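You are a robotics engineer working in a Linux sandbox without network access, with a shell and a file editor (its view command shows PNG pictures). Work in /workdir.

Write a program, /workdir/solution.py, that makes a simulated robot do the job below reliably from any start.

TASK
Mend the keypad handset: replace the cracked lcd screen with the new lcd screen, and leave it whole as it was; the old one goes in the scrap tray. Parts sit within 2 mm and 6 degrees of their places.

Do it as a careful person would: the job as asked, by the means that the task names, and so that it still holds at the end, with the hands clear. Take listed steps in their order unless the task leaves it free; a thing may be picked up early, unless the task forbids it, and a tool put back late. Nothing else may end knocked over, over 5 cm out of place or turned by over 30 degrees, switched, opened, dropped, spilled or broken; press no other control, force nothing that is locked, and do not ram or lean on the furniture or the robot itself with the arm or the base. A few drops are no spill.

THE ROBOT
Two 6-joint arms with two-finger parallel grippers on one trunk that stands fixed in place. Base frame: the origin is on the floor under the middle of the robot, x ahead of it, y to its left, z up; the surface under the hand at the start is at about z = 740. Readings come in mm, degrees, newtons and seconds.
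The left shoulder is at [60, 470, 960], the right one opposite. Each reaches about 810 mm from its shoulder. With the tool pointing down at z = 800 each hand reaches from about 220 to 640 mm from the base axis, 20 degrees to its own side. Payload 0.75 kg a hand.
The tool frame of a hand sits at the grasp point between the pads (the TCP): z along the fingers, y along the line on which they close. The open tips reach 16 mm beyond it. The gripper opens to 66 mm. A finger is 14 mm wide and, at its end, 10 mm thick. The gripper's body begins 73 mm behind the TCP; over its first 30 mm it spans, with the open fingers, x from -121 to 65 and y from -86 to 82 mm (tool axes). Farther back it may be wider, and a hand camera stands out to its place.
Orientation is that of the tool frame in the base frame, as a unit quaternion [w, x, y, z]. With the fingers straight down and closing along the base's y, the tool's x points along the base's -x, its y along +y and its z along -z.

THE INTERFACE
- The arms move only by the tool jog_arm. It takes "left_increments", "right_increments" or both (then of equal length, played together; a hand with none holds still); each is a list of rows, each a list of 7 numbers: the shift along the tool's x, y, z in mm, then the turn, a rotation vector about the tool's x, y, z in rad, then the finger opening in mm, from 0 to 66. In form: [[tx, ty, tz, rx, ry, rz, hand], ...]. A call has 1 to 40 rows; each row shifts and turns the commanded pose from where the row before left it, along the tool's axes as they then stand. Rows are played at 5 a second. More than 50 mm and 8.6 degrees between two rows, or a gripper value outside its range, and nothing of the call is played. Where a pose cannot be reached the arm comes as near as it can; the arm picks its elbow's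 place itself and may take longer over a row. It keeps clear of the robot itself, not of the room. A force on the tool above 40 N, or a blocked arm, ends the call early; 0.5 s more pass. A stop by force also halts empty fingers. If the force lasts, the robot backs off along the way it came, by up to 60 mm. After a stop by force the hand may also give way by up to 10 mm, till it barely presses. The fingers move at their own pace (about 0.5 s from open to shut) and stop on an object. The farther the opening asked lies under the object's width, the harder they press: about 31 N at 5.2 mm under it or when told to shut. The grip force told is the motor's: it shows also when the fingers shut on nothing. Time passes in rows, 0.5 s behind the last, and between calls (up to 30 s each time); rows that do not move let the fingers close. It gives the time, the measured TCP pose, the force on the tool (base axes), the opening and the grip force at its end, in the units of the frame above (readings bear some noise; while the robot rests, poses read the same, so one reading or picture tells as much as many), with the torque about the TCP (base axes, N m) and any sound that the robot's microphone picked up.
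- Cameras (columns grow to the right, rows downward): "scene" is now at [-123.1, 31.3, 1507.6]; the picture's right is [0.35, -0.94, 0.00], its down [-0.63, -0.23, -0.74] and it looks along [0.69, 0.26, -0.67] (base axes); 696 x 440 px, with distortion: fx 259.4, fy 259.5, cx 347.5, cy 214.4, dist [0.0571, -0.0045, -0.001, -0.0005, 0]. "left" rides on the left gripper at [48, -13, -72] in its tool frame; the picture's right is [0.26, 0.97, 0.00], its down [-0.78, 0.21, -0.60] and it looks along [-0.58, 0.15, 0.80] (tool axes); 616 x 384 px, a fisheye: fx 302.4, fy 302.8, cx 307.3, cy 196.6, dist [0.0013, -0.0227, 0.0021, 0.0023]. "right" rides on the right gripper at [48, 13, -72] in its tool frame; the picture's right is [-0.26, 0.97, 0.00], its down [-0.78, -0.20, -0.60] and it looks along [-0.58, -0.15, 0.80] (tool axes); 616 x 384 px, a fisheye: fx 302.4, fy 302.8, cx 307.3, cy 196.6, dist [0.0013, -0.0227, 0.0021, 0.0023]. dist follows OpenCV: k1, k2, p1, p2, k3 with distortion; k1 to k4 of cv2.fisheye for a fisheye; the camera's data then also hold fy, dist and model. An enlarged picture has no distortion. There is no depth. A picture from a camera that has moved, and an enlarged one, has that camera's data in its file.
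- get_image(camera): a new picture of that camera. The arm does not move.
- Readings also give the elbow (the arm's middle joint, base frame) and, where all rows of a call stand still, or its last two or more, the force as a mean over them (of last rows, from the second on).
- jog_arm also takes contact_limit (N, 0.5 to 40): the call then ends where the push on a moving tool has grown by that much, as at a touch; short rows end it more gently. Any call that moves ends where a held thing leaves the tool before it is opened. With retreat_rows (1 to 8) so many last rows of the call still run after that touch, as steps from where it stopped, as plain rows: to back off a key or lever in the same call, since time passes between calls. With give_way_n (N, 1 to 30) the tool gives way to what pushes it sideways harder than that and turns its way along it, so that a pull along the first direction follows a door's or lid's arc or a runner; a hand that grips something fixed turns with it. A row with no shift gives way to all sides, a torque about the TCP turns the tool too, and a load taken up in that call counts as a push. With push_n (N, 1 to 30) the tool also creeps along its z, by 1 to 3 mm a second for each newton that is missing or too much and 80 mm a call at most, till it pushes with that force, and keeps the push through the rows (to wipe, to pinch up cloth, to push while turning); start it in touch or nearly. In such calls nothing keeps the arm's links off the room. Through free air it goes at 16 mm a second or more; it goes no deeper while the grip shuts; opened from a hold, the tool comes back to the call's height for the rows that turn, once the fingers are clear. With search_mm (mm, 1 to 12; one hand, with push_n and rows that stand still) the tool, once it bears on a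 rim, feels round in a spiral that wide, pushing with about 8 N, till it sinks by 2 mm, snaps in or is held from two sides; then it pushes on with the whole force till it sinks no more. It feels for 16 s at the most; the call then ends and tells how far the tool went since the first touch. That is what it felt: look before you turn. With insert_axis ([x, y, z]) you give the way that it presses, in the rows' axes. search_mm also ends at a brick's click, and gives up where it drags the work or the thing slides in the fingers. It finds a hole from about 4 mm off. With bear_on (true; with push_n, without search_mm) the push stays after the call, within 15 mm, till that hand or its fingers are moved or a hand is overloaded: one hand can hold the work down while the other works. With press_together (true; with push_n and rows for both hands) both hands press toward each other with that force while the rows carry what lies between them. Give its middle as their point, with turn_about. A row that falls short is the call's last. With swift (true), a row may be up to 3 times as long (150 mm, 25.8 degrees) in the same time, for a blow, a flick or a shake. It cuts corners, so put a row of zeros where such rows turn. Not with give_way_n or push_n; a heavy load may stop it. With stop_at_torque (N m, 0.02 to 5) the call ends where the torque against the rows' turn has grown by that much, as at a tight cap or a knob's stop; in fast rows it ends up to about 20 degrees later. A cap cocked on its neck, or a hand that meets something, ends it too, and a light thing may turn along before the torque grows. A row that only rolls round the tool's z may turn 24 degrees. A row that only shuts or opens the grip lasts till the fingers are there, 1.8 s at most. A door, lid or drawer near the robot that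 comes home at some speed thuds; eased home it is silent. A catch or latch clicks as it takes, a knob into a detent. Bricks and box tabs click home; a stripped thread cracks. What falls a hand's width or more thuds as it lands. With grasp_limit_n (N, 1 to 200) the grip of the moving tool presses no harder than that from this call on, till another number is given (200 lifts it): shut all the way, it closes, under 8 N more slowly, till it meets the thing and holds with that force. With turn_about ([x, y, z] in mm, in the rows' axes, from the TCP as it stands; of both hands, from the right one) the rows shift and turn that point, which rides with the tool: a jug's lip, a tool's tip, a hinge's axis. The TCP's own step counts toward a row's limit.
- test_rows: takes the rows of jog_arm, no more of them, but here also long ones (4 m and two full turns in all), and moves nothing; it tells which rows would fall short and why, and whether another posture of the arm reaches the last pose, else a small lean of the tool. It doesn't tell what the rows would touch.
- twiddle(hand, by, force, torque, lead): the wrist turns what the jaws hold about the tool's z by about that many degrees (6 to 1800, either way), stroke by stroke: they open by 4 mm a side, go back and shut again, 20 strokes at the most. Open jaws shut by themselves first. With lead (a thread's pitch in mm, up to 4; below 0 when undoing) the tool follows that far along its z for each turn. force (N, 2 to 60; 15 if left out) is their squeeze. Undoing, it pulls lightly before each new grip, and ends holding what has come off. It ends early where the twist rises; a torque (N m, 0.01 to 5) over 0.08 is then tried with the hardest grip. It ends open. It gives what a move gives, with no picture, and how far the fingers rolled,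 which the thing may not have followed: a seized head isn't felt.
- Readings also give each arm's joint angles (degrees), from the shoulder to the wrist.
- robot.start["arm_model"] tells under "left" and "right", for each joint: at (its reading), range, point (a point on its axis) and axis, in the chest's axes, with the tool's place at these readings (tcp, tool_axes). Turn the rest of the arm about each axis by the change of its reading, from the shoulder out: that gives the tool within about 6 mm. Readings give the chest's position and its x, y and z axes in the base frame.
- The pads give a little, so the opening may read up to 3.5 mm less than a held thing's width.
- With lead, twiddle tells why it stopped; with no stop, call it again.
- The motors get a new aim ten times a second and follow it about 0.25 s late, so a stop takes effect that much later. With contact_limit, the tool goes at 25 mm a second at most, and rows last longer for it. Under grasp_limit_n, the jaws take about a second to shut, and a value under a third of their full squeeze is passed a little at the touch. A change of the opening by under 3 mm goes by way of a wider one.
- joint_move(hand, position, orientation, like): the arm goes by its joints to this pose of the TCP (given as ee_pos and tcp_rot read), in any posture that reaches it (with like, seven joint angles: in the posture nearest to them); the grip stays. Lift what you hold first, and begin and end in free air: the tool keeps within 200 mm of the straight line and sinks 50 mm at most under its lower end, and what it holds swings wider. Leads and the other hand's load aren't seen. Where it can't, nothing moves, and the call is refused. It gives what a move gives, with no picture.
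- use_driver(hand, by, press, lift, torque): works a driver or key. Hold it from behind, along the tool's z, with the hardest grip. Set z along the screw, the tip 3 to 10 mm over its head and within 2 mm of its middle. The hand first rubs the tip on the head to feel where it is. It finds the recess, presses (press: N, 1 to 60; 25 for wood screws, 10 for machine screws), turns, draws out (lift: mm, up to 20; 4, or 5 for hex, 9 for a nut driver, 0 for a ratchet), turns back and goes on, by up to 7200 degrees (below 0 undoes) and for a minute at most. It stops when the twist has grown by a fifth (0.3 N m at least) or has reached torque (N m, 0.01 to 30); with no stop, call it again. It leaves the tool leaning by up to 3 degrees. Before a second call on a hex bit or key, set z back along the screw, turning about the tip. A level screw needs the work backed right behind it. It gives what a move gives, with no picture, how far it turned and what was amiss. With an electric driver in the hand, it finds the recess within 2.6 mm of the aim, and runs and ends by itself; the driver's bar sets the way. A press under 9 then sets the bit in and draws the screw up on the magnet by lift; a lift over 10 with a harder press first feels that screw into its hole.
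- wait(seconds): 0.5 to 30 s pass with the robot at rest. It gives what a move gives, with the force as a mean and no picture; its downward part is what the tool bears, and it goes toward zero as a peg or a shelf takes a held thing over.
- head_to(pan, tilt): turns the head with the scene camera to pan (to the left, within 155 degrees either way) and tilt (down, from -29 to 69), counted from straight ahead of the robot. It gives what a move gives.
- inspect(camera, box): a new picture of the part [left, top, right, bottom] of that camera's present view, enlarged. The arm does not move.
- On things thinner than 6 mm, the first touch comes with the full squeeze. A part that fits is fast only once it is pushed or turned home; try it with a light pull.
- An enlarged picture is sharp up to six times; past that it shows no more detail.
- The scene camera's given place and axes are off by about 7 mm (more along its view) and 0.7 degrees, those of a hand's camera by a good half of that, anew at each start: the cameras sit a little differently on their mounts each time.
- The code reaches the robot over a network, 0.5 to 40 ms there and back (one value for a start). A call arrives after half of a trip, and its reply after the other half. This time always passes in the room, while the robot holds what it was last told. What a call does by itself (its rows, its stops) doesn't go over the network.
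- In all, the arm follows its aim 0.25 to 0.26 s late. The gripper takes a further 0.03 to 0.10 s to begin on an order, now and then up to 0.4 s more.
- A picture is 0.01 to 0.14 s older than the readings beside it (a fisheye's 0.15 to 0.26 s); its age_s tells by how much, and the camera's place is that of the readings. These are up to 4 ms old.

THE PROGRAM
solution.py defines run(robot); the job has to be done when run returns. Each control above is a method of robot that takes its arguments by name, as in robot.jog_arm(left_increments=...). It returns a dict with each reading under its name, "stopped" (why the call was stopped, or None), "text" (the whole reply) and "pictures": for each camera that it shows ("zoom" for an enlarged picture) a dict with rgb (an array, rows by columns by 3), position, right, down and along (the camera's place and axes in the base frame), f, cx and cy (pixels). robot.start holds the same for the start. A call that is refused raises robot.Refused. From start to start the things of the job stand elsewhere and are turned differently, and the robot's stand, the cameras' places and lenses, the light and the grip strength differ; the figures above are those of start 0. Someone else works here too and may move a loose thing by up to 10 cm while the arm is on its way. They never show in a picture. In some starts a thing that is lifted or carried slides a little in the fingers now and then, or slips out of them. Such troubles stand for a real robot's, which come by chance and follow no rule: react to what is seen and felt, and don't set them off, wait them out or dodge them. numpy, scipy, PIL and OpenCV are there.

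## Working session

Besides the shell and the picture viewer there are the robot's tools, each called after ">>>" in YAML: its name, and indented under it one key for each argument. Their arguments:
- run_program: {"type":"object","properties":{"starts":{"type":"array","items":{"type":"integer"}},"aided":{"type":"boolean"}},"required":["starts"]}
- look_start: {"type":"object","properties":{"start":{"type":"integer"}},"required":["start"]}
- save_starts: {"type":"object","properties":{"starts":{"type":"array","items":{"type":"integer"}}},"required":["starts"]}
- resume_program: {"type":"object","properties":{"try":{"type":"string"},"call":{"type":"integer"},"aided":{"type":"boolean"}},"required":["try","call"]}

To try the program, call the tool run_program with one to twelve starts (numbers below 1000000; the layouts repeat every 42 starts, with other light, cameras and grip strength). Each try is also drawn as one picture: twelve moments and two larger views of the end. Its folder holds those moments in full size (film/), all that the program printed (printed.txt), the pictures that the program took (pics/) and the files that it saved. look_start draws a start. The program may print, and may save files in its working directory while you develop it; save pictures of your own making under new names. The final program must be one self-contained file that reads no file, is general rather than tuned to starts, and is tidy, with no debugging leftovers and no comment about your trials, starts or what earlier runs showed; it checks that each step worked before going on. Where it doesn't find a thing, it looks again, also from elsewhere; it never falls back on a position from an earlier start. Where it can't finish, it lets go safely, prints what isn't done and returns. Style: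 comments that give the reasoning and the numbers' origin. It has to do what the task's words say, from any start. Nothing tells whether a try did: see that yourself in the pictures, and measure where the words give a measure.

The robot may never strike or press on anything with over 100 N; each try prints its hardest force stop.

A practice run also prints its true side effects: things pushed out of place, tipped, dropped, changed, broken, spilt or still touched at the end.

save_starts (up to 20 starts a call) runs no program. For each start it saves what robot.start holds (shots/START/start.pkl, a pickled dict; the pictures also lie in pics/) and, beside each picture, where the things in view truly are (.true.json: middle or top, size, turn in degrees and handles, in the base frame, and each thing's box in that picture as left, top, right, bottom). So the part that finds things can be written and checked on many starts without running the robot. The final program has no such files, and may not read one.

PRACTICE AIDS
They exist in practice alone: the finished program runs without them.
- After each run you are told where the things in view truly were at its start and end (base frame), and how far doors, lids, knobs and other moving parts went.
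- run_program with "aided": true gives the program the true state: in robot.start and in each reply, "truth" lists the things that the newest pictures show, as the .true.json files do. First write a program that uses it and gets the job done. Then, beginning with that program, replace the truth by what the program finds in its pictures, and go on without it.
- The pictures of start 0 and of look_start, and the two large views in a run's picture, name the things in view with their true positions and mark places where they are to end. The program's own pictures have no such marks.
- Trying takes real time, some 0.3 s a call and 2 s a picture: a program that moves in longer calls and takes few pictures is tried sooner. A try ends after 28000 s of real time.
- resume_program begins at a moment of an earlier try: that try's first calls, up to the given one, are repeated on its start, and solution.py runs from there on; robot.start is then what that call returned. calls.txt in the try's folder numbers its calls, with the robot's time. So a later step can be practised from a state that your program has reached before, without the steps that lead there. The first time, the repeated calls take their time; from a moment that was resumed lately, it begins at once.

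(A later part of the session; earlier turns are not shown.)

```bash
cd /workdir/dev; sed -n 278,540p job.py
```

```text
    def slopes(self):
        """Planes in which a part would lean steeply on a wall of the holder, the phone or the tray, and their widths."""
        for site, yaw in product((self.phone, self.tray), (0, 90, 180, 270)):
            for x, y, *half, top in site.blocks:
                out, along = half[::-1 if yaw % 180 else 1]
                if along > 22 and top != 0:
                    yield site.pose @ pose(x, y, top, yaw=yaw) @ pose(out, pitch=42) @ pose(8), along

    def guesses(self, part, picture, eye, spot, radius):
        """Rounds of poses in which a lost part might lie: level, ever more tilted, and at last against a wall."""
        def likely(planes, count):
            return [(face, T) for (plane, width), face in product(planes, part.faces) for T in
                    search(picture, inv(eye) @ plane, face.model(inv(eye) @ plane), width,
                           90 if face.symmetric else 180, 1.5, count, 4)]

        level = likely([(pose(*spot[:2, 3], self.table + z - part.heights[0]), radius) for z in (2, 16, 32)], 6)
        for tilt in (0, 14, 28):
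            tilts = {(tilt, 0), (-tilt, 0), (0, tilt), (0, -tilt)}
            yield tilt, [(face, T @ pose(roll=roll, pitch=pitch)) for (face, T), (roll, pitch) in product(level, tilts)]
        yield 14, likely([(plane, width) for plane, width in self.slopes()
                          if norm(gap(spot, plane)[:2]) < radius + width and (inv(plane) @ eye)[2, 3] > 30], 4)

    def seek(self, part, picture, eye, spot, radius, height):
        """Looks for a lost part within radius mm of the spot, at any turn, lying on or leaning against anything."""
        best = NO_FIT
        for tilt, guesses in self.guesses(part, picture, eye, spot, radius):
            fits = [face.find(picture, T, 4 + tilt / 4, 8 + tilt / 3, height, 6, 1) for face, T in guesses]
            fits = [fit for fit in fits if fit.hits > 28 and abs(self.sunk(part, eye @ fit.T)) < 9]
            if fits:
                best = max(best, part.likeliest(picture, max(fits, key=Fit.score)), key=Fit.score)
            if best.merit() > 0.9 * best.shown:
                break
        if best.share < 0.65 or best.merit() < max(37, 0.8 * best.shown):
            note("seek", part, best, picture, eye, site=self.phone)
            return False
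        note("found", part, best, picture, eye, site=self.phone)
        T = eye @ best.T
        if best.face.symmetric and T[:3, 0] @ part.pose[:3, 0] < 0:
            T = T @ pose(yaw=180)
        part.face = best.face
        part.lies_at(T)
        return True

    def hunt(self, part):
        """Looks for a lost part with the hand's camera, and then farther afield with the scene camera."""
        others = [other for other in self.others(part) if other.site is not self.phone]
        spot = pose(*part.pose[:2, 3], self.table + 20)
        if part.hunts:
            spot = spot @ pose(yaw=140 * part.hunts) @ pose(70, yaw=-140 * part.hunts)
        part.hunts += 1
        if self.arm.least_lean(raised(spot, 90)) < 35:
            picture = self.view_from_above(spot, 90, others)
            if self.seek(part, picture, self.arm.eye, spot, 80, 5):
                return
        self.stand_aside(self.arm)
        for centre in (spot, self.phone.pose, self.board.pose, self.tray.pose):
            picture = self.scene_view(centre[:3, 3], 220)
            picture = prepare(picture, [other.solid(inv(self.scene) @ other.pose, 5) for other in others])
            if self.seek(part, picture, self.scene, centre, 150, 1):
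                return
        raise Trouble(f"the {part.name} was not found")

    # ---- choosing a grasp

    def crowding(self, part, grasp):
        """Raises the grasp till the open hand clears what lies round the part; returns a cost for that."""
        T = raised(part.pose, np.clip(self.sunk(part, part.pose), -8, 8))
        points = apply(T @ grasp.hand, hand_points(grasp.width + 7))
        dips = [(self.ground(points, part, margin) - points[:, 2]).max() for margin in (0, 2.5, 5)]
        lift = np.clip(dips[0] - 1.0, 0, 10)
        grasp.hand = raised(grasp.hand, lift)
        overlap = part.heights[1] - grasp.tip_heights().max()
        grasp.cramped = overlap < 1.8
        return 30 * max(3.0 - overlap, 0) + 100 * grasp.cramped + (np.array(dips[1:]) - lift > 2.0) @ [20, 8]

    def grasps(self, part):
        """The ways to take the part as it lies, each with a cost, the handiest first."""
        favourite = self.left if part is self.old else self.right
        turns, offsets = [0], [0]
        if not part.site:
            turns, offsets = [0, 180] + [90, -90] * (part is not self.front), [0, 10, -10]
        options = []
        for turn in turns:
            slope = np.degrees(np.arcsin((part.pose @ pose(yaw=turn))[2, 1]))
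            rolls = [-np.sign(slope) * roll for roll in (0, 4, 8, 12) if roll < max(abs(slope), 1)]
            for arm, offset, roll, lean in product((self.left, self.right), offsets, rolls, range(-28, 47, 2)):
                grasp = Grasp(arm, part, lean, turn, offset, roll)
                cost = abs(lean - FINGER_SKEW) + abs(offset) + 2 * abs(roll) + 17 * (arm is not favourite)
                cost += sum(55 * (kind[:2] == grasp.kind[:2]) + 15 * (kind == grasp.kind) for kind in part.misses)
                cost -= 8 * bool(part.grasp and part.grasp.kind == grasp.kind)
                options.append((cost, grasp))
        return sorted(options, key=lambda option: option[0])

    def choose(self, part, goal, only=None):
        """Picks the handiest grasp within reach; goal tells whether a grasp serves to put the part down."""
        if self.needs_turning(part):
            goal = self.serves_to_turn
        least, best = np.inf, None
        for cost, grasp in self.grasps(part):
            if cost >= least:
                break
            cost += 0 if part.site else self.crowding(part, grasp)
            if cost < least and grasp.arm.reaches(part.pose @ grasp.hand):
                grasp.direct = only in (None, grasp.arm) and goal(part, grasp)
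                if cost + 60 * (not grasp.direct) < least:
                    least, best = cost + 60 * (not grasp.direct), grasp
        if best is None:
            raise Trouble(f"the {part.name} lies out of reach")
        note("chose", best.arm.side, best.kind[1:], best.lean, to_vector(best.hand @ hand_pose(0))[2:4].round(1), best.direct, round(least))
        part.grasp = best

    def needs_turning(self, part):
        return part.flipped and part is not self.old

    def serves_to_turn(self, part, grasp):
        return grasp.lean <= -26 and grasp.behind >= 28

    def reaches_rest(self, part, grasp):
        return grasp.straight and grasp.arm.reaches(self.board.pose @ part.rest @ grasp.hand)

    def reaches_seat(self, part, grasp):
        return grasp.straight and grasp.arm.reaches(self.phone.pose @ part.seat @ grasp.hand)

    def reaches_tray(self, part, grasp):
        return self.over_tray(part, grasp.arm, inv(grasp.hand)) is not None

    # ---- taking and letting go

    def over(self, part):
        """The tips' pose above their place at the part, clear of all things."""
        hand = part.pose @ part.grasp.hand
        return raised(hand, max(30, self.phone.pose[2, 3] + 22 - hand[2, 3]))

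    def locate(self, part, goal):
        """Chooses a grasp, brings the open hand over the part and sees it from there."""
        seen = False
        if part.grips and not part.site:
            self.check_sites()
        for look in range(8):
            if part.lost:
                self.hunt(part)
            if look < 4 or not seen:
                self.choose(part, goal)
            if part.grasp.arm is not self.arm or not self.arm.calibrated:
                self.use(part.grasp.arm)
                self.choose(part, goal, self.arm)
                seen = False
                if part.grasp.arm is not self.arm:
                    continue
            way = gap(self.arm.tips, self.over(part))
            if seen and norm(way[:3]) < 15 and norm(way[3:]) < 12:
                return
            if part.site is self.phone:
                self.visit(self.phone, inv(self.phone.pose) @ self.over(part), part.grasp.width + 7)
                seen = True
            else:
                part.misses.append(part.grasp.kind)
                self.travel(self.over(part), part.grasp.width + 7)
                seen = self.see_lying(part, 30, doubt=not part.site)
                if seen or look == 0:
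                    part.misses.pop()
        raise Trouble(f"the hand's camera does not find the {part.name}")

    def sight(self, part):
        """Sees the part anew from close by; returns how far the tips are from their place at it."""
        if part.site is self.phone:
            self.glance()
        elif not self.see_lying(part, 6):
            raise Trouble(f"the {part.name} is no longer where it was")
        turn = part.grasp.hand[:3, 1]
        off = (inv(part.pose) @ self.arm.tips - part.grasp.hand)[:3, 3]
        return np.array([off @ np.cross(turn, [0, 0, 1]), off @ turn, off[2]])

    def come_down(self, part):
        """Brings the open fingers down on both sides of the part."""
        arm, hand = self.arm, part.grasp.hand
        clear = part.heights[1] + 2.5 - part.grasp.tip_heights().min()
        arm.move(part.pose @ raised(hand, clear + 15), step=8, rest=False)
        arm.land(part.pose @ raised(hand, clear + 2))
        self.sight(part)
        arm.land_within(part.pose @ raised(hand, clear), 1.2, 1.0, 4)
        sag, blocked = arm.sag.copy(), 0
        for attempt in range(12):
            arm.land(part.pose @ hand)
            off = self.sight(part)
            note("beside", off)
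            allowed = np.array([1.2, 0.35, 0.5]) * (1 + attempt / 8)
            if not part.site:
                allowed += np.array([1.0, 0.3, 0.4]) * min(attempt + 1, 3)
            if np.all(np.abs(off) < np.minimum(allowed, [4, 2, 2])):
                return
            if off[2] > 2.0:
                arm.sag, blocked = sag.copy(), blocked + 1
            if blocked == 2:
                break
        raise Trouble(f"the fingers do not get down beside the {part.name}")

    def learn_seat(self):
        """The bezel, before it first comes off, shows best where the parts belong."""
        picture, eye = self.glance(), self.arm.eye
        fit = self.bezel.face.find(picture, inv(eye) @ self.bezel.pose, 2, 2, 0.3, 0.3)
        off = to_vector(inv(self.bezel.pose) @ eye @ fit.T)
        note("lying", self.bezel, fit, picture, eye, site=self.phone)
        if fit.share > 0.7 and norm(off[:2]) < 1.8:
            for part in self.parts:
                part.seat = part.seat @ pose(*off[:2])
            self.bezel.place, self.old.place = self.bezel.seat, self.old.seat

    def grip(self, part):
        arm = self.arm
        part.misses.append(part.grasp.kind)
        part.grips += 1
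        self.come_down(part)
        if part is self.bezel and part.site is self.old.site is self.phone:
            self.learn_seat()
        arm.close()
        note("gripped", gap(part.pose @ part.grasp.hand, arm.tips), arm.opening)
        play = to_vector(inv(part.pose @ part.grasp.hand) @ arm.tips) * [1, 0, 1, 0, 1, 0]
        part.held = inv(part.grasp.hand @ from_vector(play))
        part.lies_at(part.pose)
        if not arm.holds(part.grasp.width):
            raise Trouble(f"the fingers did not get hold of the {part.name}")
        arm.load, part.misses, part.grips, part.hunts = part, [], 0, 0
        self.phone.closed = False

    def lift(self):
        arm, target = self.arm, self.arm.tips
        arm.move(raised(target, 10), step=1.5, free=False, rest=False)
        arm.move(raised(target, 22), step=6)

    def fetch(self, part, goal, there):
        """Takes the part so that it can be brought to its goal, unless it turns out to be there."""
        for _ in range(8):
            if not self.arm.load:
                self.locate(part, goal)
                if there(part):
                    return False
                if not part.site and part.grips >= (1 if part.grasp.cramped else 3):
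                    self.drag(part)
                    continue
                self.grip(part)
                self.lift()
            if not part.grasp.direct:
                self.set_aside(part)
            elif self.needs_turning(part):
                self.turn_over(part)
            else:
                return True
        raise Trouble(f"no grasp was found that gets the {part.name} to its place")

    def let_go(self):
        arm, part = self.arm, self.arm.load
        part.lies_at(arm.tips @ part.held)
        arm.load = None
        arm.set_grip(part.grasp.width + 6)
        arm.move(raised(arm.tips, 10), step=2.5)
        arm.move(raised(arm.tips, 20), step=8)

    def hanging(self, part, hand, held, spot):
        """The hand shifted so that the held part hangs over the spot, its lowest corner at the spot's height."""
        points = part.underside(hand @ held)
        return moved(hand, spot - [*points[:, :2].mean(axis=0), points[:, 2].min()])
```

```bash
cd /workdir/dev; sed -n 1,400p core.py
```

```text
"""Mends the keypad handset.

The front and the bezel come off and wait on the spare screen board, the cracked screen goes to the scrap tray, the
new screen goes in, and bezel and front are pressed back on till their latches snap.

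The parts fit to about a millimetre, while the arms' readings are off by several millimetres and degrees. So nothing
is placed by the readings alone. Each hand's camera is calibrated on its own fingers and then sees the fingers, the
held part and its goal in one picture, by fitting models of their edges. The readings, which are steady, only bridge
the way from one picture to the next. Each step ends with a look; where that look fails or a part slips, the program
finds the part again and takes the step up from there.

Lengths are in mm and angles in degrees; a pose is a 4 x 4 matrix.
"""
import re
from contextlib import suppress
from itertools import islice, product

import cv2
import numpy as np
from scipy.ndimage import gaussian_filter1d
from scipy.spatial.transform import Rotation

inv = np.linalg.inv
norm = np.linalg.norm


class Trouble(Exception):
    """A step could not be done or did not pass its check."""


def note(*words, **things):
    pass


# ---------------------------------------------------------------- poses

def pose(x=0.0, y=0.0, z=0.0, roll=0.0, pitch=0.0, yaw=0.0):
    """A 4 x 4 pose from mm and degrees."""
    T = np.eye(4)
    T[:3, :3] = Rotation.from_euler("xyz", [roll, pitch, yaw], degrees=True).as_matrix()
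    T[:3, 3] = x, y, z
    return T


def from_vector(v):
    """A pose from a shift (mm) and a rotation vector (degrees)."""
    T = np.eye(4)
    T[:3, :3] = Rotation.from_rotvec(v[3:], degrees=True).as_matrix()
    T[:3, 3] = v[:3]
    return T


def to_vector(T):
    return np.r_[T[:3, 3], Rotation.from_matrix(T[:3, :3]).as_rotvec(degrees=True)]


def gap(A, B):
    """Shift and turn that take pose A to pose B, along the axes that both are given in."""
    turn = Rotation.from_matrix(B[:3, :3] @ A[:3, :3].T).as_rotvec(degrees=True)
    return np.r_[B[:3, 3] - A[:3, 3], turn]


def moved(T, v):
    """Pose T shifted and turned about its own origin by v, along the outer axes."""
    M = from_vector(np.r_[v, np.zeros(6 - len(v))])
    M[:3, :3] = M[:3, :3] @ T[:3, :3]
    M[:3, 3] += T[:3, 3]
    return M


def raised(T, dz):
    return moved(T, [0.0, 0.0, dz])


def apply(T, points):
    """Points given in frame T, in the outer axes."""
    return np.asarray(points, float) @ T[:3, :3].T + T[:3, 3]


def yaw_of(T):
    return np.degrees(np.arctan2(T[1, 0], T[0, 0]))


def levelled(T):
    """Pose T without its tilt."""
    return pose(*T[:3, 3], yaw=yaw_of(T))


def tilt_of(T):
    return np.degrees(np.arccos(min(abs(T[2, 2]), 1.0)))


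def camera_pose(picture):
    """The camera's frame: x to the picture's right, y down, z along the view."""
    T = np.eye(4)
    axes = np.stack([picture["right"], picture["down"], picture["along"]], axis=1)
    T[:3, :3] = Rotation.from_matrix(axes).as_matrix()
    T[:3, 3] = picture["position"]
    return T


# ---------------------------------------------------------------- edges in pictures

# What grows across an edge, as weights of red, green and blue; ANY takes an edge of whatever kind.
BRIGHT = np.array([1, 1, 1]) / 3.0
RED = np.array([1.0, -0.5, -0.5])
BLUE = np.array([-1.0, 0.0, 1.0])
YELLOW = np.array([0.3, 0.7, -1.0])
ORANGE = np.array([1.0, 0.0, -1.0])
GREEN = np.array([-0.5, 1.0, -0.5])
ANY = np.zeros(3)


def line(a, b, colour, piece=5.0):
    """Edge pieces (start, end, colour) from a to b; the colour is stronger on their left."""
    a, b = np.array(a, float), np.array(b, float)
    count = max(1, int(round(norm(b - a) / piece)))
    ends = a + np.linspace(0, 1, count + 1)[:, None] * (b - a)
    return np.c_[ends[:-1], ends[1:], np.tile(colour, (count, 1))]


def rectangle(x0, x1, y0, y1, z, colour, corner=1.0, piece=5.0, sides="rfln"):
    """The right, far, left and near side of a level rectangle with the colour inside, less its round corners."""
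    c = corner
    ends = {"r": ((x0 + c, y0, z), (x1 - c, y0, z)), "f": ((x1, y0 + c, z), (x1, y1 - c, z)),
            "l": ((x1 - c, y1, z), (x0 + c, y1, z)), "n": ((x0, y1 - c, z), (x0, y0 + c, z))}
    return np.vstack([line(*ends[s], colour, piece) for s in sides] + [np.zeros((0, 9))])


def facing(eye, x0, x1, y0, y1):
    """The sides of an upright box whose outer walls show from eye, and the others."""
    shows = {"r": eye[1] < y0, "f": eye[0] > x1, "l": eye[1] > y1, "n": eye[0] < x0}
    return [s for s in shows if shows[s]], [s for s in shows if not shows[s]]


def pixels(picture, points):
    """Where points given in the camera's axes show in a hand's fisheye picture or in an enlarged one."""
    x, y, z = np.moveaxis(points, -1, 0)
    if picture.get("model") == "fisheye":
        radius = np.maximum(np.hypot(x, y), 1e-9)
        angle = np.arctan2(radius, z)
        scale = angle * np.polyval([*picture["dist"][::-1], 1.0], angle ** 2) / radius
    else:
        scale = 1.0 / np.maximum(z, 1.0)
    return np.stack([picture["f"] * x * scale + picture["cx"],
                     picture.get("fy", picture["f"]) * y * scale + picture["cy"]], axis=-1)


def prepare(picture, solids=()):
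    """The picture with its colours as numbers and a map of where the view is clear.

    solids: (corners, windows) of things in the way, in the camera's axes; a window is a list of
    outlines, and shows what lies inside all of them."""
    def hull(points):
        spots = np.clip(pixels(picture, points), -20000, 20000).astype(np.int32)
        return cv2.fillConvexPoly(np.zeros(clear.shape, np.uint8), cv2.convexHull(spots), 1)

    # The outer 4 px do not count, since an edge needs that much picture on both sides.
    clear = np.pad(np.ones(np.subtract(picture["rgb"].shape[:2], 8), np.float32), 4)
    for corners, windows in solids:
        hidden = hull(corners)
        for outlines in windows:
            hidden &= 1 - np.min([hull(points) for points in outlines], axis=0)
        clear[hidden > 0] = 0
    return {**picture, "colours": picture["rgb"].astype(np.float32), "clear": clear}


def sample(image, spots):
    """The image's values at those places between its pixels."""
    spots = np.clip(spots, -9, 9999).astype(np.float32)
    return cv2.remap(image, spots[..., 0], spots[..., 1], cv2.INTER_LINEAR, borderMode=cv2.BORDER_REPLICATE)


def piece_pixels(picture, T, edges):
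    """Both ends of each piece in the picture, and its normal toward the coloured side."""
    a, b = pixels(picture, apply(T, edges[:, :3])), pixels(picture, apply(T, edges[:, 3:6]))
    along = (b - a) / np.maximum(norm(b - a, axis=1), 1e-6)[:, None]
    return a, b, np.c_[along[:, 1], -along[:, 0]]


def measure_edges(picture, T, edges, reach):
    """For each piece the best edge within reach pixels across it, and whether there is one.

    The edge is chosen on the logarithm of the colours, which ignores shade and colour cast, and
    placed on the plain colours, where blur spreads it evenly to both sides."""
    a, b, normal = piece_pixels(picture, T, edges)
    # A profile every half pixel, 5 px wider than the reach for the filter, averaged along the piece against grain.
    across = np.arange(-np.ceil(reach) - 5, np.ceil(reach) + 5.1, 0.5)
    spots = a[:, None] + np.linspace(0.05, 0.95, 9)[None, :, None] * (b - a)[:, None]
    grid = (spots[:, :, None] + across[:, None] * normal[:, None, None]).reshape(-1, len(across), 2)
    profile = sample(picture["colours"], grid).reshape(len(edges), 9, -1, 3).mean(axis=1)
    # Adding 12 grey levels keeps the grain of dark places from counting as edges. The factor undoes the filter's
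    # spread, so that a step reads as a share of the brightness; 3.5 % stands out from the grain.
    step = 5 * gaussian_filter1d(np.log(profile + 12), 2.0, axis=1, order=1)
    score = (step * edges[:, None, 6:9]).sum(axis=2)
    unsigned = ~edges[:, 6:9].any(axis=1)
    score[unsigned] = np.abs(step[unsigned]).mean(axis=2)
    peak = np.zeros(score.shape, bool)
    peak[:, 1:-1] = (score[:, 1:-1] >= score[:, :-2]) & (score[:, 1:-1] >= score[:, 2:])
    merit = score * peak * (np.abs(across) <= reach) * np.exp(-0.5 * (across / reach) ** 2)
    clear = sample(picture["clear"], grid).reshape(len(edges), 9, -1).mean(axis=1) > 0.7
    merit *= clear
    rows, best = np.arange(len(edges)), merit.argmax(axis=1)
    found = merit[rows, best] > 0.035
    # A parabola through the steepest three samples places the edge to a fraction of a pixel.
    slope = gaussian_filter1d(profile, 1.6, axis=1, order=1)
    slope = (slope * slope[rows, best][:, None]).sum(axis=2)
    near = np.clip(best[:, None] + np.arange(-3, 4), 1, len(across) - 2)
    best = near[rows, slope[rows[:, None], near].argmax(axis=1)]
    lo, mid, hi = (slope[rows, best + k] for k in (-1, 0, 1))
    offset = across[best] + np.clip(0.25 * (lo - hi) / np.minimum(lo - 2 * mid + hi, -1e-9), -0.5, 0.5)
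    return (a + b) / 2 + offset[:, None] * normal, found, clear[:, len(across) // 2]


def misses(picture, T, edges, spots):
    """By how many pixels each measured spot lies beside its piece."""
    a, _, normal = piece_pixels(picture, T, edges)
    return ((spots - a) * normal).sum(axis=1)


def count_edges(picture, T, edges):
    """How many pieces have an edge of the picture within a pixel."""
    if len(edges) == 0:
        return 0
    spots, found, _ = measure_edges(picture, T, edges, 3.0)
    return int((found & (np.abs(misses(picture, T, edges, spots)) < 1.0)).sum())


def contrasts(picture, T, here, there, colour):
    """How much stronger the colour is at each point here than at its mate there, where both are in clear view."""
    spots = pixels(picture, apply(T, [here, there]))
    levels = np.log(sample(picture["colours"], spots) + 12) @ colour
    return (levels[0] - levels[1])[sample(picture["clear"], spots).min(axis=0) > 0.5]


class Fit:
    """A thing's pose in the camera's axes, and how well the picture bears that out.

    Of the shown pieces of its model, hits have an edge within a pixel; spread is the pose's uncertainty.
    signs is further evidence for or against it, counted like hits."""

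    def __init__(self, T, hits, shown, spread):
        self.T, self.hits, self.shown, self.spread = T, hits, shown, spread
        self.share = hits / max(shown, 1)
        self.signs, self.face = 0, None

    def merit(self):
        return self.hits + self.signs

    def score(self):
        """For comparing fits of models with more or fewer pieces."""
        return self.merit() * self.share


NO_FIT = Fit(None, 0, 0, None)


def fit_edges(views, guess, slack, reach):
    """Moves the guessed pose till the model's edges lie on those of the pictures.

    views: (picture, edges as a function of the pose) for pictures from one camera place.
    slack: how far the guess may be off, along and about the thing's own axes (mm, degrees).
    reach: the first search width in mm; it narrows to three pixels."""
    slack = np.maximum(np.array(slack, float), 1e-3)
    widest = max(3.0, reach * views[0][0]["f"] / norm(guess[:3, 3]))
    v = np.zeros(6)
    for width in [*np.geomspace(widest, 3.0, 2 + int(2.5 * np.log(widest / 3))), 3.0]:
        T = guess @ from_vector(v)
        seen = []
        for picture, model in views:
            edges = model(T)
            if len(edges) < 4:
                return Fit(guess, 0, 0, slack)
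            spots, found, inside = measure_edges(picture, T, edges, width)
            seen.append((picture, edges[found], spots[found], (inside | found).sum()))

        def errors(u):
            return np.concatenate([misses(p, guess @ from_vector(u), e, s) for p, e, s, _ in seen])

        r = errors(v)
        J = np.stack([(errors(v + 0.01 * d) - r) / 0.01 for d in np.eye(6)], axis=1)
        # Least squares in which far misses lose their weight (Geman-McClure), so that foreign edges do not pull;
        # the slack acts as a spring toward the guess.
        scale, step = width / 6, np.zeros(6)
        for loosen in (4, 2, 1, 1, 1, 1):
            weight = 1 / ((loosen * scale) ** 2 + (r + J @ step) ** 2)
            weight *= weight * (loosen * scale) ** 2
            H = J.T @ (weight[:, None] * J) + np.diag(slack ** -2)
            step = np.linalg.solve(H, -J.T @ (weight * r) - v / slack ** 2)
        v = v + step
    hits = int((np.abs(errors(v)) < 1.0).sum())
    return Fit(guess @ from_vector(v), hits, sum(s[3] for s in seen), np.sqrt(np.diag(inv(H))))


def rectify(picture, T, xs, ys, z):
    """The picture redrawn on the level z of frame T (camera's axes), and where that view is clear."""
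    points = apply(T, np.stack(np.meshgrid(xs, ys, [z], indexing="ij"), axis=-1)[:, :, 0])
    spots = pixels(picture, points)
    # Blurring to the width of a cell keeps thin lines from falling between the samples.
    blur = 0.4 * (xs[1] - xs[0]) * picture["f"] / norm(points.mean(axis=(0, 1)))
    clear = np.where(picture["clear"] > 0, np.float32(1), np.float32(0))
    weight = sample(cv2.GaussianBlur(clear, (0, 0), max(blur, 0.3)), spots)[..., None]
    rgb = sample(cv2.GaussianBlur(picture["colours"] * clear[..., None], (0, 0), max(blur, 0.3)), spots)
    return rgb / np.maximum(weight, 1e-3), weight[..., 0] > 0.5


def edge_field(rgb, clear, colour):
    """Vectors across the edges of that colour; for any colour at twice the angle, which drops the sign.

    They saturate at a slope of 4 % a cell, so that a faint edge counts as much as a glaring one."""
    gx, gy = np.gradient(np.log(rgb + 12), axis=(0, 1))
    inner = cv2.erode(clear.astype(np.uint8), np.ones((3, 3), np.uint8))[..., None]
    gx, gy = (cv2.GaussianBlur(g * inner, (5, 5), 0.9) for g in (gx, gy))
    if any(colour):
        gx, gy = gx @ np.float32(colour), gy @ np.float32(colour)
        return np.array([gx, gy]) / np.sqrt(gx ** 2 + gy ** 2 + 0.04 ** 2)
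    return np.array([gx ** 2 - gy ** 2, 2 * gx * gy]).mean(axis=3) / ((gx ** 2 + gy ** 2).mean(axis=2) + 0.04 ** 2)


def search(picture, guess, edges, radius, turn, step, count, scatter=0):
    """The count likeliest poses within radius mm and turn degrees of the guess, in its own plane.

    The model is slid over the redrawn picture in cells of step mm; scatter keeps the poses that many cells apart."""
    middles = (edges[:, :2] + edges[:, 3:5]) / 2
    normals = np.arctan2(edges[:, 4] - edges[:, 1], edges[:, 3] - edges[:, 0]) + np.pi / 2
    size = norm(middles, axis=1).max()
    n, m = int(radius / step) + 1, int(size / step) + 2
    axis = step * np.arange(-n - m, n + m + 1)
    kinds, kind = np.unique(edges[:, [2, 6, 7, 8]], axis=0, return_inverse=True)
    levels = {z: rectify(picture, guess, axis, axis, z) for z in set(kinds[:, 0])}
    fields = [edge_field(*levels[z], colour) for z, *colour in kinds]
    power = np.where(edges[:, 6:9].any(axis=1), 1, 2)
    best, yaws = np.full((2 * n + 1, 2 * n + 1), -np.inf), np.zeros((2 * n + 1, 2 * n + 1))
    # From one turn to the next, the farthest piece moves by a cell and a half.
    for yaw in np.linspace(-turn, turn, 1 + 2 * int(np.ceil(np.radians(turn) * size / (1.5 * step)))):
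        score = np.zeros(best.shape, np.float32)
        cells = np.rint(middles @ pose(yaw=yaw)[:2, :2].T / step).astype(int) + m
        angles = np.float32(power * (normals + np.radians(yaw)))
        for (i, j), nx, ny, k in zip(cells, np.cos(angles), np.sin(angles), kind.ravel()):
            gx, gy = fields[k][:, i:i + 2 * n + 1, j:j + 2 * n + 1]
            score += nx * gx + ny * gy
        yaws[score > best] = yaw
        best = np.maximum(best, score)
    poses = []
    for k in range(count):
        apart = 2 + k * scatter
        i, j = np.unravel_index(best.argmax(), best.shape)
        poses.append(guess @ pose((i - n) * step, (j - n) * step, yaw=yaws[i, j]))
        best[max(i - apart, 0):i + apart + 1, max(j - apart, 0):j + apart + 1] = -np.inf
    return poses


# ---------------------------------------------------------------- the arms

# The fingers' shape is measured in their own camera's pictures. All hand poses below are those of the tips: the point
# between the fingers' ends. These ends are skewed against the tool's axes, and are 14 mm wide along its x.
TIP = pose(3.7, 0, 15.0)
FINGER_SKEW = 4.25
TIP_CORNERS = (-9.0, 4.9)


def finger_outlines(opening):
    """For each finger: its side, three corners of its tip and the ways of its outline from there."""
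    skew = pose(pitch=FINGER_SKEW)
    for side in (-1, 1):
        y = side * (opening / 2 - 0.18)
        yield side, *apply(skew, [(4.9, y, 0), (-4.9, y, 0), (4.9, y + side * 2.46, 0),
                                  (-0.28, side * 0.098, -1), (0.28, side * 0.44, -1)])


def finger_edges(opening):
    """The fingers' outline as their own camera sees it, in the frame of the tips."""
    pieces = []
    for side, near, far, outer, back, out in finger_outlines(opening):
        pieces += [line(0.85 * near + 0.15 * far, 0.15 * near + 0.85 * far, -side * BRIGHT, 2.3),
                   line(far + 2 * back, far + 40 * back, -side * BRIGHT, 4),
                   line(outer + 2 * out, outer + 28 * out, side * BRIGHT, 3.6)]
    return np.vstack(pieces)


def finger_solids(opening, T):
    """What the fingers hide, with T the tips' pose in the camera's axes."""
    return [(apply(T, [near, far, outer, far + 60 * back, outer + 45 * out]), [])
            for _, near, far, outer, back, out in finger_outlines(opening)]


def hand_points(opening):
    """Points on the fingers, the gripper's body and the wrist, in the frame of the tips.

    By the gripper's data a finger ends 14 x 10 mm thick, and the body begins 73 + 15 mm above the tips."""
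    fingers = [(x * (7.5 + 0.2 * up) - 2.5, y * (opening / 2 + out * (10 + 0.2 * up)), -up)
               for up, x, y, out in product((0, 5, 10, 20, 30, 45), (-1, 0, 1), (-1, 1), (0, 0.33, 0.67, 1))]
    body = product(np.linspace(-125, 61, 8), np.linspace(-60, 60, 5), [-88])
    wrist = product((-55, 0, 50), (-45, 0, 45), (-130, -170, -215))
    return np.array([*fingers, *body, *wrist])


def hand_pose(lean, x=0.0, y=0.0, z=0.0):
    """The tips over a part's frame: closing across it, the fingers leaning ahead along its x."""
    return pose(x, y, z, pitch=180 - lean)
```

```bash
cd /workdir/dev; sed -n 401,740p core.py
```

```text
def hand_numbers(T):
    """The tips' pose as place, lean about x and y, and heading."""
    lean = Rotation.align_vectors([T[:3, 2]], [[0, 0, -1.0]])[0]
    heading = yaw_of(-lean.inv().as_matrix() @ T[:3, :3])
    return np.r_[T[:3, 3], lean.as_rotvec(degrees=True)[:2], heading]


def from_hand_numbers(v):
    return moved(pose(*v[:3], pitch=180, yaw=v[5]), [0, 0, 0, v[3], v[4]])


def between(A, B, shares):
    """Poses of the tips at those shares of the way from A to B."""
    start, end = hand_numbers(A), hand_numbers(B)
    return [from_hand_numbers(start + share * (end - start)) for share in shares]


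class Chain:
    """Kinematics of one arm, from the joint angles (degrees) to the fingertips."""
    JOINTS = [0, 1, 3, 4, 5, 6]  # of the seven angles in the readings, the third never moves

    def __init__(self, model, chest):
        self.at = np.array(model["at"])[self.JOINTS]
        self.range = np.array(model["range"])[self.JOINTS]
        self.points = np.array(model["point"])[self.JOINTS] + chest
        self.axes = np.array(model["axis"])[self.JOINTS]
        self.axes /= norm(self.axes, axis=1)[:, None]
        tool = np.eye(4)
        tool[:3, :3] = Rotation.from_matrix(np.transpose(model["tool_axes"])).as_matrix()
        tool[:3, 3] = np.add(model["tcp"], chest)
        self.home = tool @ TIP
        self.shoulder = self.points[1]
        self.wrist = apply(inv(self.home), self.points[4])

    def forward(self, q):
        """The tips' pose, and its change for a degree of each joint."""
        turns = Rotation.from_rotvec(self.axes * (q - self.at)[:, None], degrees=True).as_matrix()
        T, axes, points = np.eye(4), [], []
        for axis, point, turn in zip(self.axes, self.points, turns):
            axes.append(T[:3, :3] @ axis)
            points.append(apply(T, point))
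            link = np.eye(4)
            link[:3, :3], link[:3, 3] = turn, point - turn @ point
            T = T @ link
        T = T @ self.home
        return T, np.vstack([np.radians(np.cross(axes, T[:3, 3] - np.array(points)).T), np.transpose(axes)])

    def allows(self, q, margin):
        """Whether all joints are at least margin degrees off their stops."""
        return np.all((self.range[:, 0] + margin < q) & (q < self.range[:, 1] - margin))

    def inverse(self, T, q):
        """The joints near q that put the tips at T, or as close as they get with the elbow bent by 15 degrees."""
        for _ in range(60):
            at, J = self.forward(q)
            step = np.linalg.solve(J.T @ J + 1e-4 * np.eye(6), J.T @ gap(at, T))
            q = q + step * min(1.0, 10 / max(np.abs(step).max(), 1e-9))
            q[2] = max(q[2], 15.0)
            if np.abs(step).max() < 1e-4:
                break
        return q


class Arm:
    """A soft arm, with its hand and camera.

    A joint comes to rest off its command by its sag, which is learnt on the way, and by its friction, which acts
    against the way it last slid. So moves are planned in the joints and both are added to the command.
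    The readings are in turn off the true pose by twist (a turn in the arm's own plane) and shift."""

    # Half the gap, in degrees, between where each joint rests after coming from one side and from the other.
    FRICTION = np.array([0.33, 0.75, 0.45, 0.25, 0.2, 0.3])

    def __init__(self, robot, side, sounds):
        self.robot, self.side, self.sounds = robot, side, sounds
        start = robot.start
        self.chain = Chain(start["arm_model"][side], np.array(start["chest position"]))
        self.lens = start["pictures"][side]
        self.twist, self.shift = np.zeros(3), np.zeros(3)
        self.read(start)
        self.command = self.reading
        self.grip = float(np.clip(self.opening, 0, 66))
        self.camera = inv(self.reading) @ camera_pose(self.lens)
        self.calibrated = False
        self.load = None
        # A first guess, for the centimetre that the hand hangs below its command.
        self.sag = np.array([0, -1.0, -0.6, -0.2, 0, 0])
        self.way = np.zeros(6)
        self.landings = 0

    def read(self, reply):
        """Takes in a reply. Its joint angles are rounded to 0.1 degrees, a millimetre at the tips, so they are
        refined with the pose, which is told more finely. A latch snaps as it takes and pops as it lets go."""
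        w, x, y, z = reply[self.side + "_tcp_rot"]
        tool = np.eye(4)
        tool[:3, :3] = Rotation.from_quat([x, y, z, w]).as_matrix()
        tool[:3, 3] = reply[self.side + "_ee_pos"]
        told = np.array(reply[self.side + "_joint angles"])[Chain.JOINTS]
        at, J = self.chain.forward(told)
        weight = np.array([1, 1, 1, 0.6, 0.6, 0.6])
        A = np.vstack([J * weight[:, None], np.eye(6)])
        self.q = told + np.linalg.lstsq(A, np.r_[gap(at, tool @ TIP) * weight, np.zeros(6)], rcond=None)[0]
        self.reading = self.chain.forward(self.q)[0]
        self.opening = reply[self.side + "_opening"]
        self.heard = re.findall("snap|pop", str(reply.get("heard", "")))
        self.sounds += self.heard

    @property
    def tips(self):
        """The tips' true pose, as far as it is known."""
        return moved(moved(self.reading, [0, 0, 0, *self.outward(self.reading)[:3, :3] @ self.twist]), self.shift)

    @property
    def eye(self):
        """The pose of the hand's camera."""
        return self.tips @ self.camera

    def as_read(self, tips):
        """What the readings will say when the tips are truly there."""
        T = moved(tips, -self.shift)
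        return moved(T, [0, 0, 0, *self.outward(T)[:3, :3] @ -self.twist])

    def joints_for(self, tips, near=None):
        return self.chain.inverse(self.as_read(tips), self.q if near is None else near)

    def posture(self, tips):
        """The joints for that pose; of the wrist's two ways to take it, the one with the forearm rolled less."""
        q = self.joints_for(tips, self.chain.at)
        both = np.array([q, q * [1, 1, 1, 1, -1, 1] + [0, 0, 0, 180, 0, 180]])
        return min((both + 180) % 360 - 180, key=lambda joints: abs(joints[3]))

    def reaches(self, T, margin=2.5):
        """Whether the tips get to T, and 30 mm above it, with the elbow bent and the joints off their stops.

        A nearly straight elbow makes fine moves erratic, so the wrist stays within 550 mm of the shoulder; up to
        590 mm are allowed where the fingers already lean."""
        chain = self.chain
        wrist = apply(self.as_read(raised(T, 30)), chain.wrist)
        if norm(wrist - chain.shoulder) > min(550 + 1.4 * tilt_of(T), 590) or abs(hand_numbers(T)[5]) > 115:
            return False
        return chain.allows(self.posture(T), margin)

    def winds_up(self, target):
        """Whether the straight way to target runs a joint into its stop, or flips the wrist or bends it through zero."""
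        q = self.q
        for T in between(self.tips, target, np.linspace(0.05, 1, 20)):
            q = self.joints_for(T, q)
            if not self.chain.allows(q, 0) or q[4] * self.q[4] < 0:
                return True
        return np.abs(q - self.posture(target)).max() > 30

    def outward(self, T):
        """A level frame at T whose x points away from the shoulder."""
        way = T[:2, 3] - self.chain.shoulder[:2]
        return pose(*T[:3, 3], yaw=np.degrees(np.arctan2(way[1], way[0])))

    def least_lean(self, T):
        """The least lean of the fingers with which the tips get to frame T."""
        return next((lean for lean in np.arange(FINGER_SKEW, 60) if self.reaches(T @ hand_pose(lean))), 60)

    def aim(self, q, way=0.0):
        """The command under which the joints rest at q, or slide to it in the given ways."""
        return self.chain.forward(q + self.sag + way * self.FRICTION)[0]

    def send(self, aims, grip=None, **options):
        """Sends the command through the given poses, one row or more for each.

        Rows keep under the limits of 50 mm and 8.6 degrees, and are rounded here, so that the command stays known."""
        if grip is not None:
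            self.grip = float(grip)
        rows, tool = [], self.command @ inv(TIP)
        for aim in aims:
            way = gap(tool, aim @ inv(TIP))
            for left in range(int(max(norm(way[:3]) / 45, norm(way[3:]) / 8)) + 1, 0, -1):
                v = to_vector(inv(tool) @ aim @ inv(TIP)) / left
                shift, turn = np.round(v[:3], 1), np.round(np.radians(v[3:]), 3)
                tool = tool @ from_vector(np.r_[shift, np.degrees(turn)])
                rows.append([*shift.tolist(), *turn.tolist(), self.grip])
        self.command = tool @ TIP
        for k in range(0, len(rows), 40):
            reply = self.robot.jog_arm(**{self.side + "_increments": rows[k:k + 40]}, **options)
            self.read(reply)
            if reply["stopped"] or "out of reach" in reply["text"]:
                self.command = self.reading
                raise Trouble(f"the {self.side} arm was stopped: {reply['stopped'] or 'out of reach'}")

    def run_joints(self, poses, gain, rest, **options):
        """Drives the tips through the poses, each joint pushed through its friction the way it has to go.

        A joint counts as sliding after 0.1 degrees. With rest, most of that push is taken back at the end, so that
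        the arm does not creep on. The share gain of the error that is left goes into the sag."""
        path, way, aims = [self.q], np.zeros(6), []
        for T in poses:
            path.append(self.joints_for(T, path[-1]))
            way = np.clip(way + (path[-1] - path[-2]) / 0.1, -1, 1)
            aims += [self.aim(q, way) for q in path[-1 if aims else 0:]]
        self.way = way * (0.3 if rest else 1.0)
        self.send(aims + aims[-1:] + [self.aim(path[-1], self.way)] * (2 * rest), **options)
        self.sag += gain * np.abs(way) * np.clip(path[-1] - self.q, -1.0, 1.0)

    def move(self, target, step=25.0, free=True, rest=True, **options):
        """Moves the tips straight to target, step mm a row, slower over the last rows; free: through free air."""
        way = hand_numbers(target) - hand_numbers(self.tips)
        count = int(max(norm(way[:3]) / step, norm(way[3:]) / 6)) + 1
        shares = np.r_[1:count, count - np.array([0.5, 0.15, 0, 0] if step > 10 else [0, 0])] / count
        self.run_joints(between(self.tips, target, shares), 0.7 * free, rest, **options)
        self.landings = 0

    def land(self, target, free=True):
        """Comes down on target, always in the same way, and returns the error.

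        The hand starts 14 mm higher and tilted by some degrees, and straightens as it sinks. So every joint slides
        in a known way to the last, and the error repeats to half a millimetre. Landings in free air average it into
        the sag; one that ends 5 mm high has met something."""
        radial = self.outward(target)[:3, 0]
        J = self.chain.forward(self.q)[1]
        # Of the two ways to roll, the one that moves shoulder and forearm more; these would else stand nearly still.
        tilts = [np.r_[0, 0, 0, 1.6 * np.cross(radial, [0, 0, 1]) + roll * radial] for roll in (1.4, -1.4)]
        tilt = max(tilts, key=lambda v: (np.abs(np.linalg.solve(J, v))[[0, 3]] * [3, 1]).min())
        poses = [raised(self.tips, max(target[2, 3] + 12 - self.tips[2, 3], 0))]
        up = [0, 0, 1.0] - target[2, 1] * target[:3, 1]
        poses += [moved(moved(target, height * up), share * tilt) for height, share in
                  [(14, 2), (14, 2), (10.5, 1.6), (7.5, 1.25), (5, 0.95), (3, 0.65), (1.5, 0.35), (0, 0)]]
        self.landings += free
        sag = self.sag.copy()
        self.run_joints(poses, free * max(1 / max(self.landings, 1), 0.3), False)
        error = gap(target, self.tips)
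        if free and error[2] > 5:
            self.sag = sag
            raise Trouble(f"the {self.side} hand came down on something")
        return error

    def land_within(self, target, sideways, height, tries):
        """Lands again till the error is within those bounds."""
        for _ in range(tries):
            error = self.land(target)
            note("land", error)
            if norm(error[:2]) < sideways and abs(error[2]) < height:
                return

    def pressing(self, q, depth, shift, way=1.0, wobble=0j):
        """The command that presses the tips depth mm down from joints q and shifts them by the wrist alone.

        The wrist has the least friction. wobble adds degrees to its first two joints, as a complex number."""
        J = self.chain.forward(q)[1]
        step = np.array([0, 1.0, 0.9, 0, 0, 0]) * depth / -J[2, 1]
        step[3:5] = np.linalg.solve(J[:2, 3:5], shift) + [wobble.real, wobble.imag]
        return self.aim(q + step, np.array([0, way, 0, 0, 0, 0]))

    def stir(self, shift, depth):
        """Presses down while the tips go twice round a point that is shift away, so that a part finds its seat.

        The spiral starts just beyond the wrist's friction and grows to about a millimetre and a half."""
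        spiral = np.r_[np.linspace(0.35, 0.6, 16) * np.exp(1j * np.pi / 4 * np.arange(16)), 0, 0]
        self.send([self.pressing(self.q, depth, shift, 0.75, wobble) for wobble in spiral])

    def nudge(self, shift, depth):
        """Presses down and pushes sideways, harder each time, till the tips have gone by shift or a latch snaps."""
        q, start, unit = self.q, self.tips, shift / max(norm(shift), 1e-6)
        for extra in (0.4, 1.2, 2.0, 2.8):
            self.send([self.pressing(q, depth, shift + extra * unit)] * 2)
            if "snap" in self.heard or gap(start, self.tips)[:2] @ unit > norm(shift):
                return

    def ease(self):
        """Takes the push off, so that nothing moves, snaps or pops unheard between two calls."""
        self.send([self.pressing(self.q, 0.2, np.zeros(2), 0.6)] * 2)

    def close(self):
        """Shuts the fingers, with 7 N at first so that the part centres itself, and then with the full squeeze.

        The push of the last landing is taken off shoulder and elbow, which would else creep on meanwhile."""
        q = self.chain.inverse(self.command, self.q) - self.way * self.FRICTION * [0, 1, 1, 0, 0, 0]
        self.send([self.chain.forward(q)[0]] * 3, 0, grasp_limit_n=7)
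        self.set_grip(0, grasp_limit_n=200)

    def place(self, q):
        """Goes to q by the joints, which also makes the command known again; a refusal leaves the arm as it is."""
        aim = self.aim(q)
        tool = aim @ inv(TIP)
        x, y, z, w = Rotation.from_matrix(tool[:3, :3]).as_quat().tolist()
        with suppress(self.robot.Refused):
            self.read(self.robot.joint_move(hand=self.side, position=tool[:3, 3].tolist(), orientation=[w, x, y, z],
                                            like=np.insert(q, 2, 0).tolist()))
            self.command = aim

    def swing(self, target, height=0.0):
        """Takes the posture for target, height mm above it; the wrist turns 30 degrees a leg, the tips go straight."""
        start, end = self.q, self.joints_for(raised(target, height), self.posture(target))
        here, there = self.reading[:3, 3], self.chain.forward(end)[0][:3, 3]
        for share in np.linspace(0, 1, 2 + int(np.abs(end - start)[3:].max() / 30))[1:]:
            q = start + share * (end - start)
            for _ in range(3):
                T, J = self.chain.forward(q)
                q[:3] += np.linalg.solve(J[:3, :3], here + share * (there - here) - T[:3, 3]).clip(-10, 10)
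            self.place(q)

    def holds(self, width):
        """Whether the opening suits a thing of that width; the pads give by up to 3.5 mm."""
        return -3.5 < self.opening - width < 1.0

    def set_grip(self, opening, **options):
        self.send([self.command] * 3, opening, **options)

    def photo(self, points, margin=8):
        """An enlarged picture of the hand's camera that holds the given points.

        It spans 100 px at least, since more than six times adds no detail, and leaves out the fisheye's far sides."""
        spots = pixels(self.lens, apply(inv(self.eye), points))
        size = np.array(self.lens["rgb"].shape[1::-1])
        lo = np.clip(spots.min(axis=0) - margin, [70, 0], size - [170, 100])
        hi = np.clip(spots.max(axis=0) + margin, lo + 100, size - [70, 0])
        return self.robot.inspect(camera=self.side, box=[int(v) for v in (*lo, *hi)])["pictures"]["zoom"]

    def calibrate(self):
        """Finds the camera's true place from the fingers, seen at two openings.

        Its given place is off by about 4 mm and 0.3 degrees, so the fit starts from a grid of twice that width."""
        views = []
        for opening in (66, 40):
            self.set_grip(opening)
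            edges = finger_edges(self.opening)
            views.append((prepare(self.photo(apply(self.tips, edges[:, :3]), 20)), lambda T, e=edges: e))
        best = NO_FIT
        for start in sorted(product((-8, -4, 0, 4, 8), (-8, -4, 0, 4, 8), (-6, 0, 6)), key=norm):
            fit = fit_edges(views, inv(self.camera) @ pose(*start), [4, 4, 4, 0.3, 0.3, 0.3], 3.0)
            best = max(best, fit, key=Fit.merit)
            if best.share > 0.85:
                break
        note("calibrated", best.hits, best.shown)
        if best.share > 0.7:
            self.camera, self.calibrated = inv(best.T), True

    def level_by(self, T):
        """Takes T, a level thing in the camera's axes, to correct the hand's read tilt."""
        up = (self.reading @ self.camera @ T)[:3, 2]
        fix = Rotation.align_vectors([[0, 0, 1.0]], [up])[0].as_rotvec(degrees=True)
        self.twist = fix @ self.outward(self.reading)[:3, :3]
```

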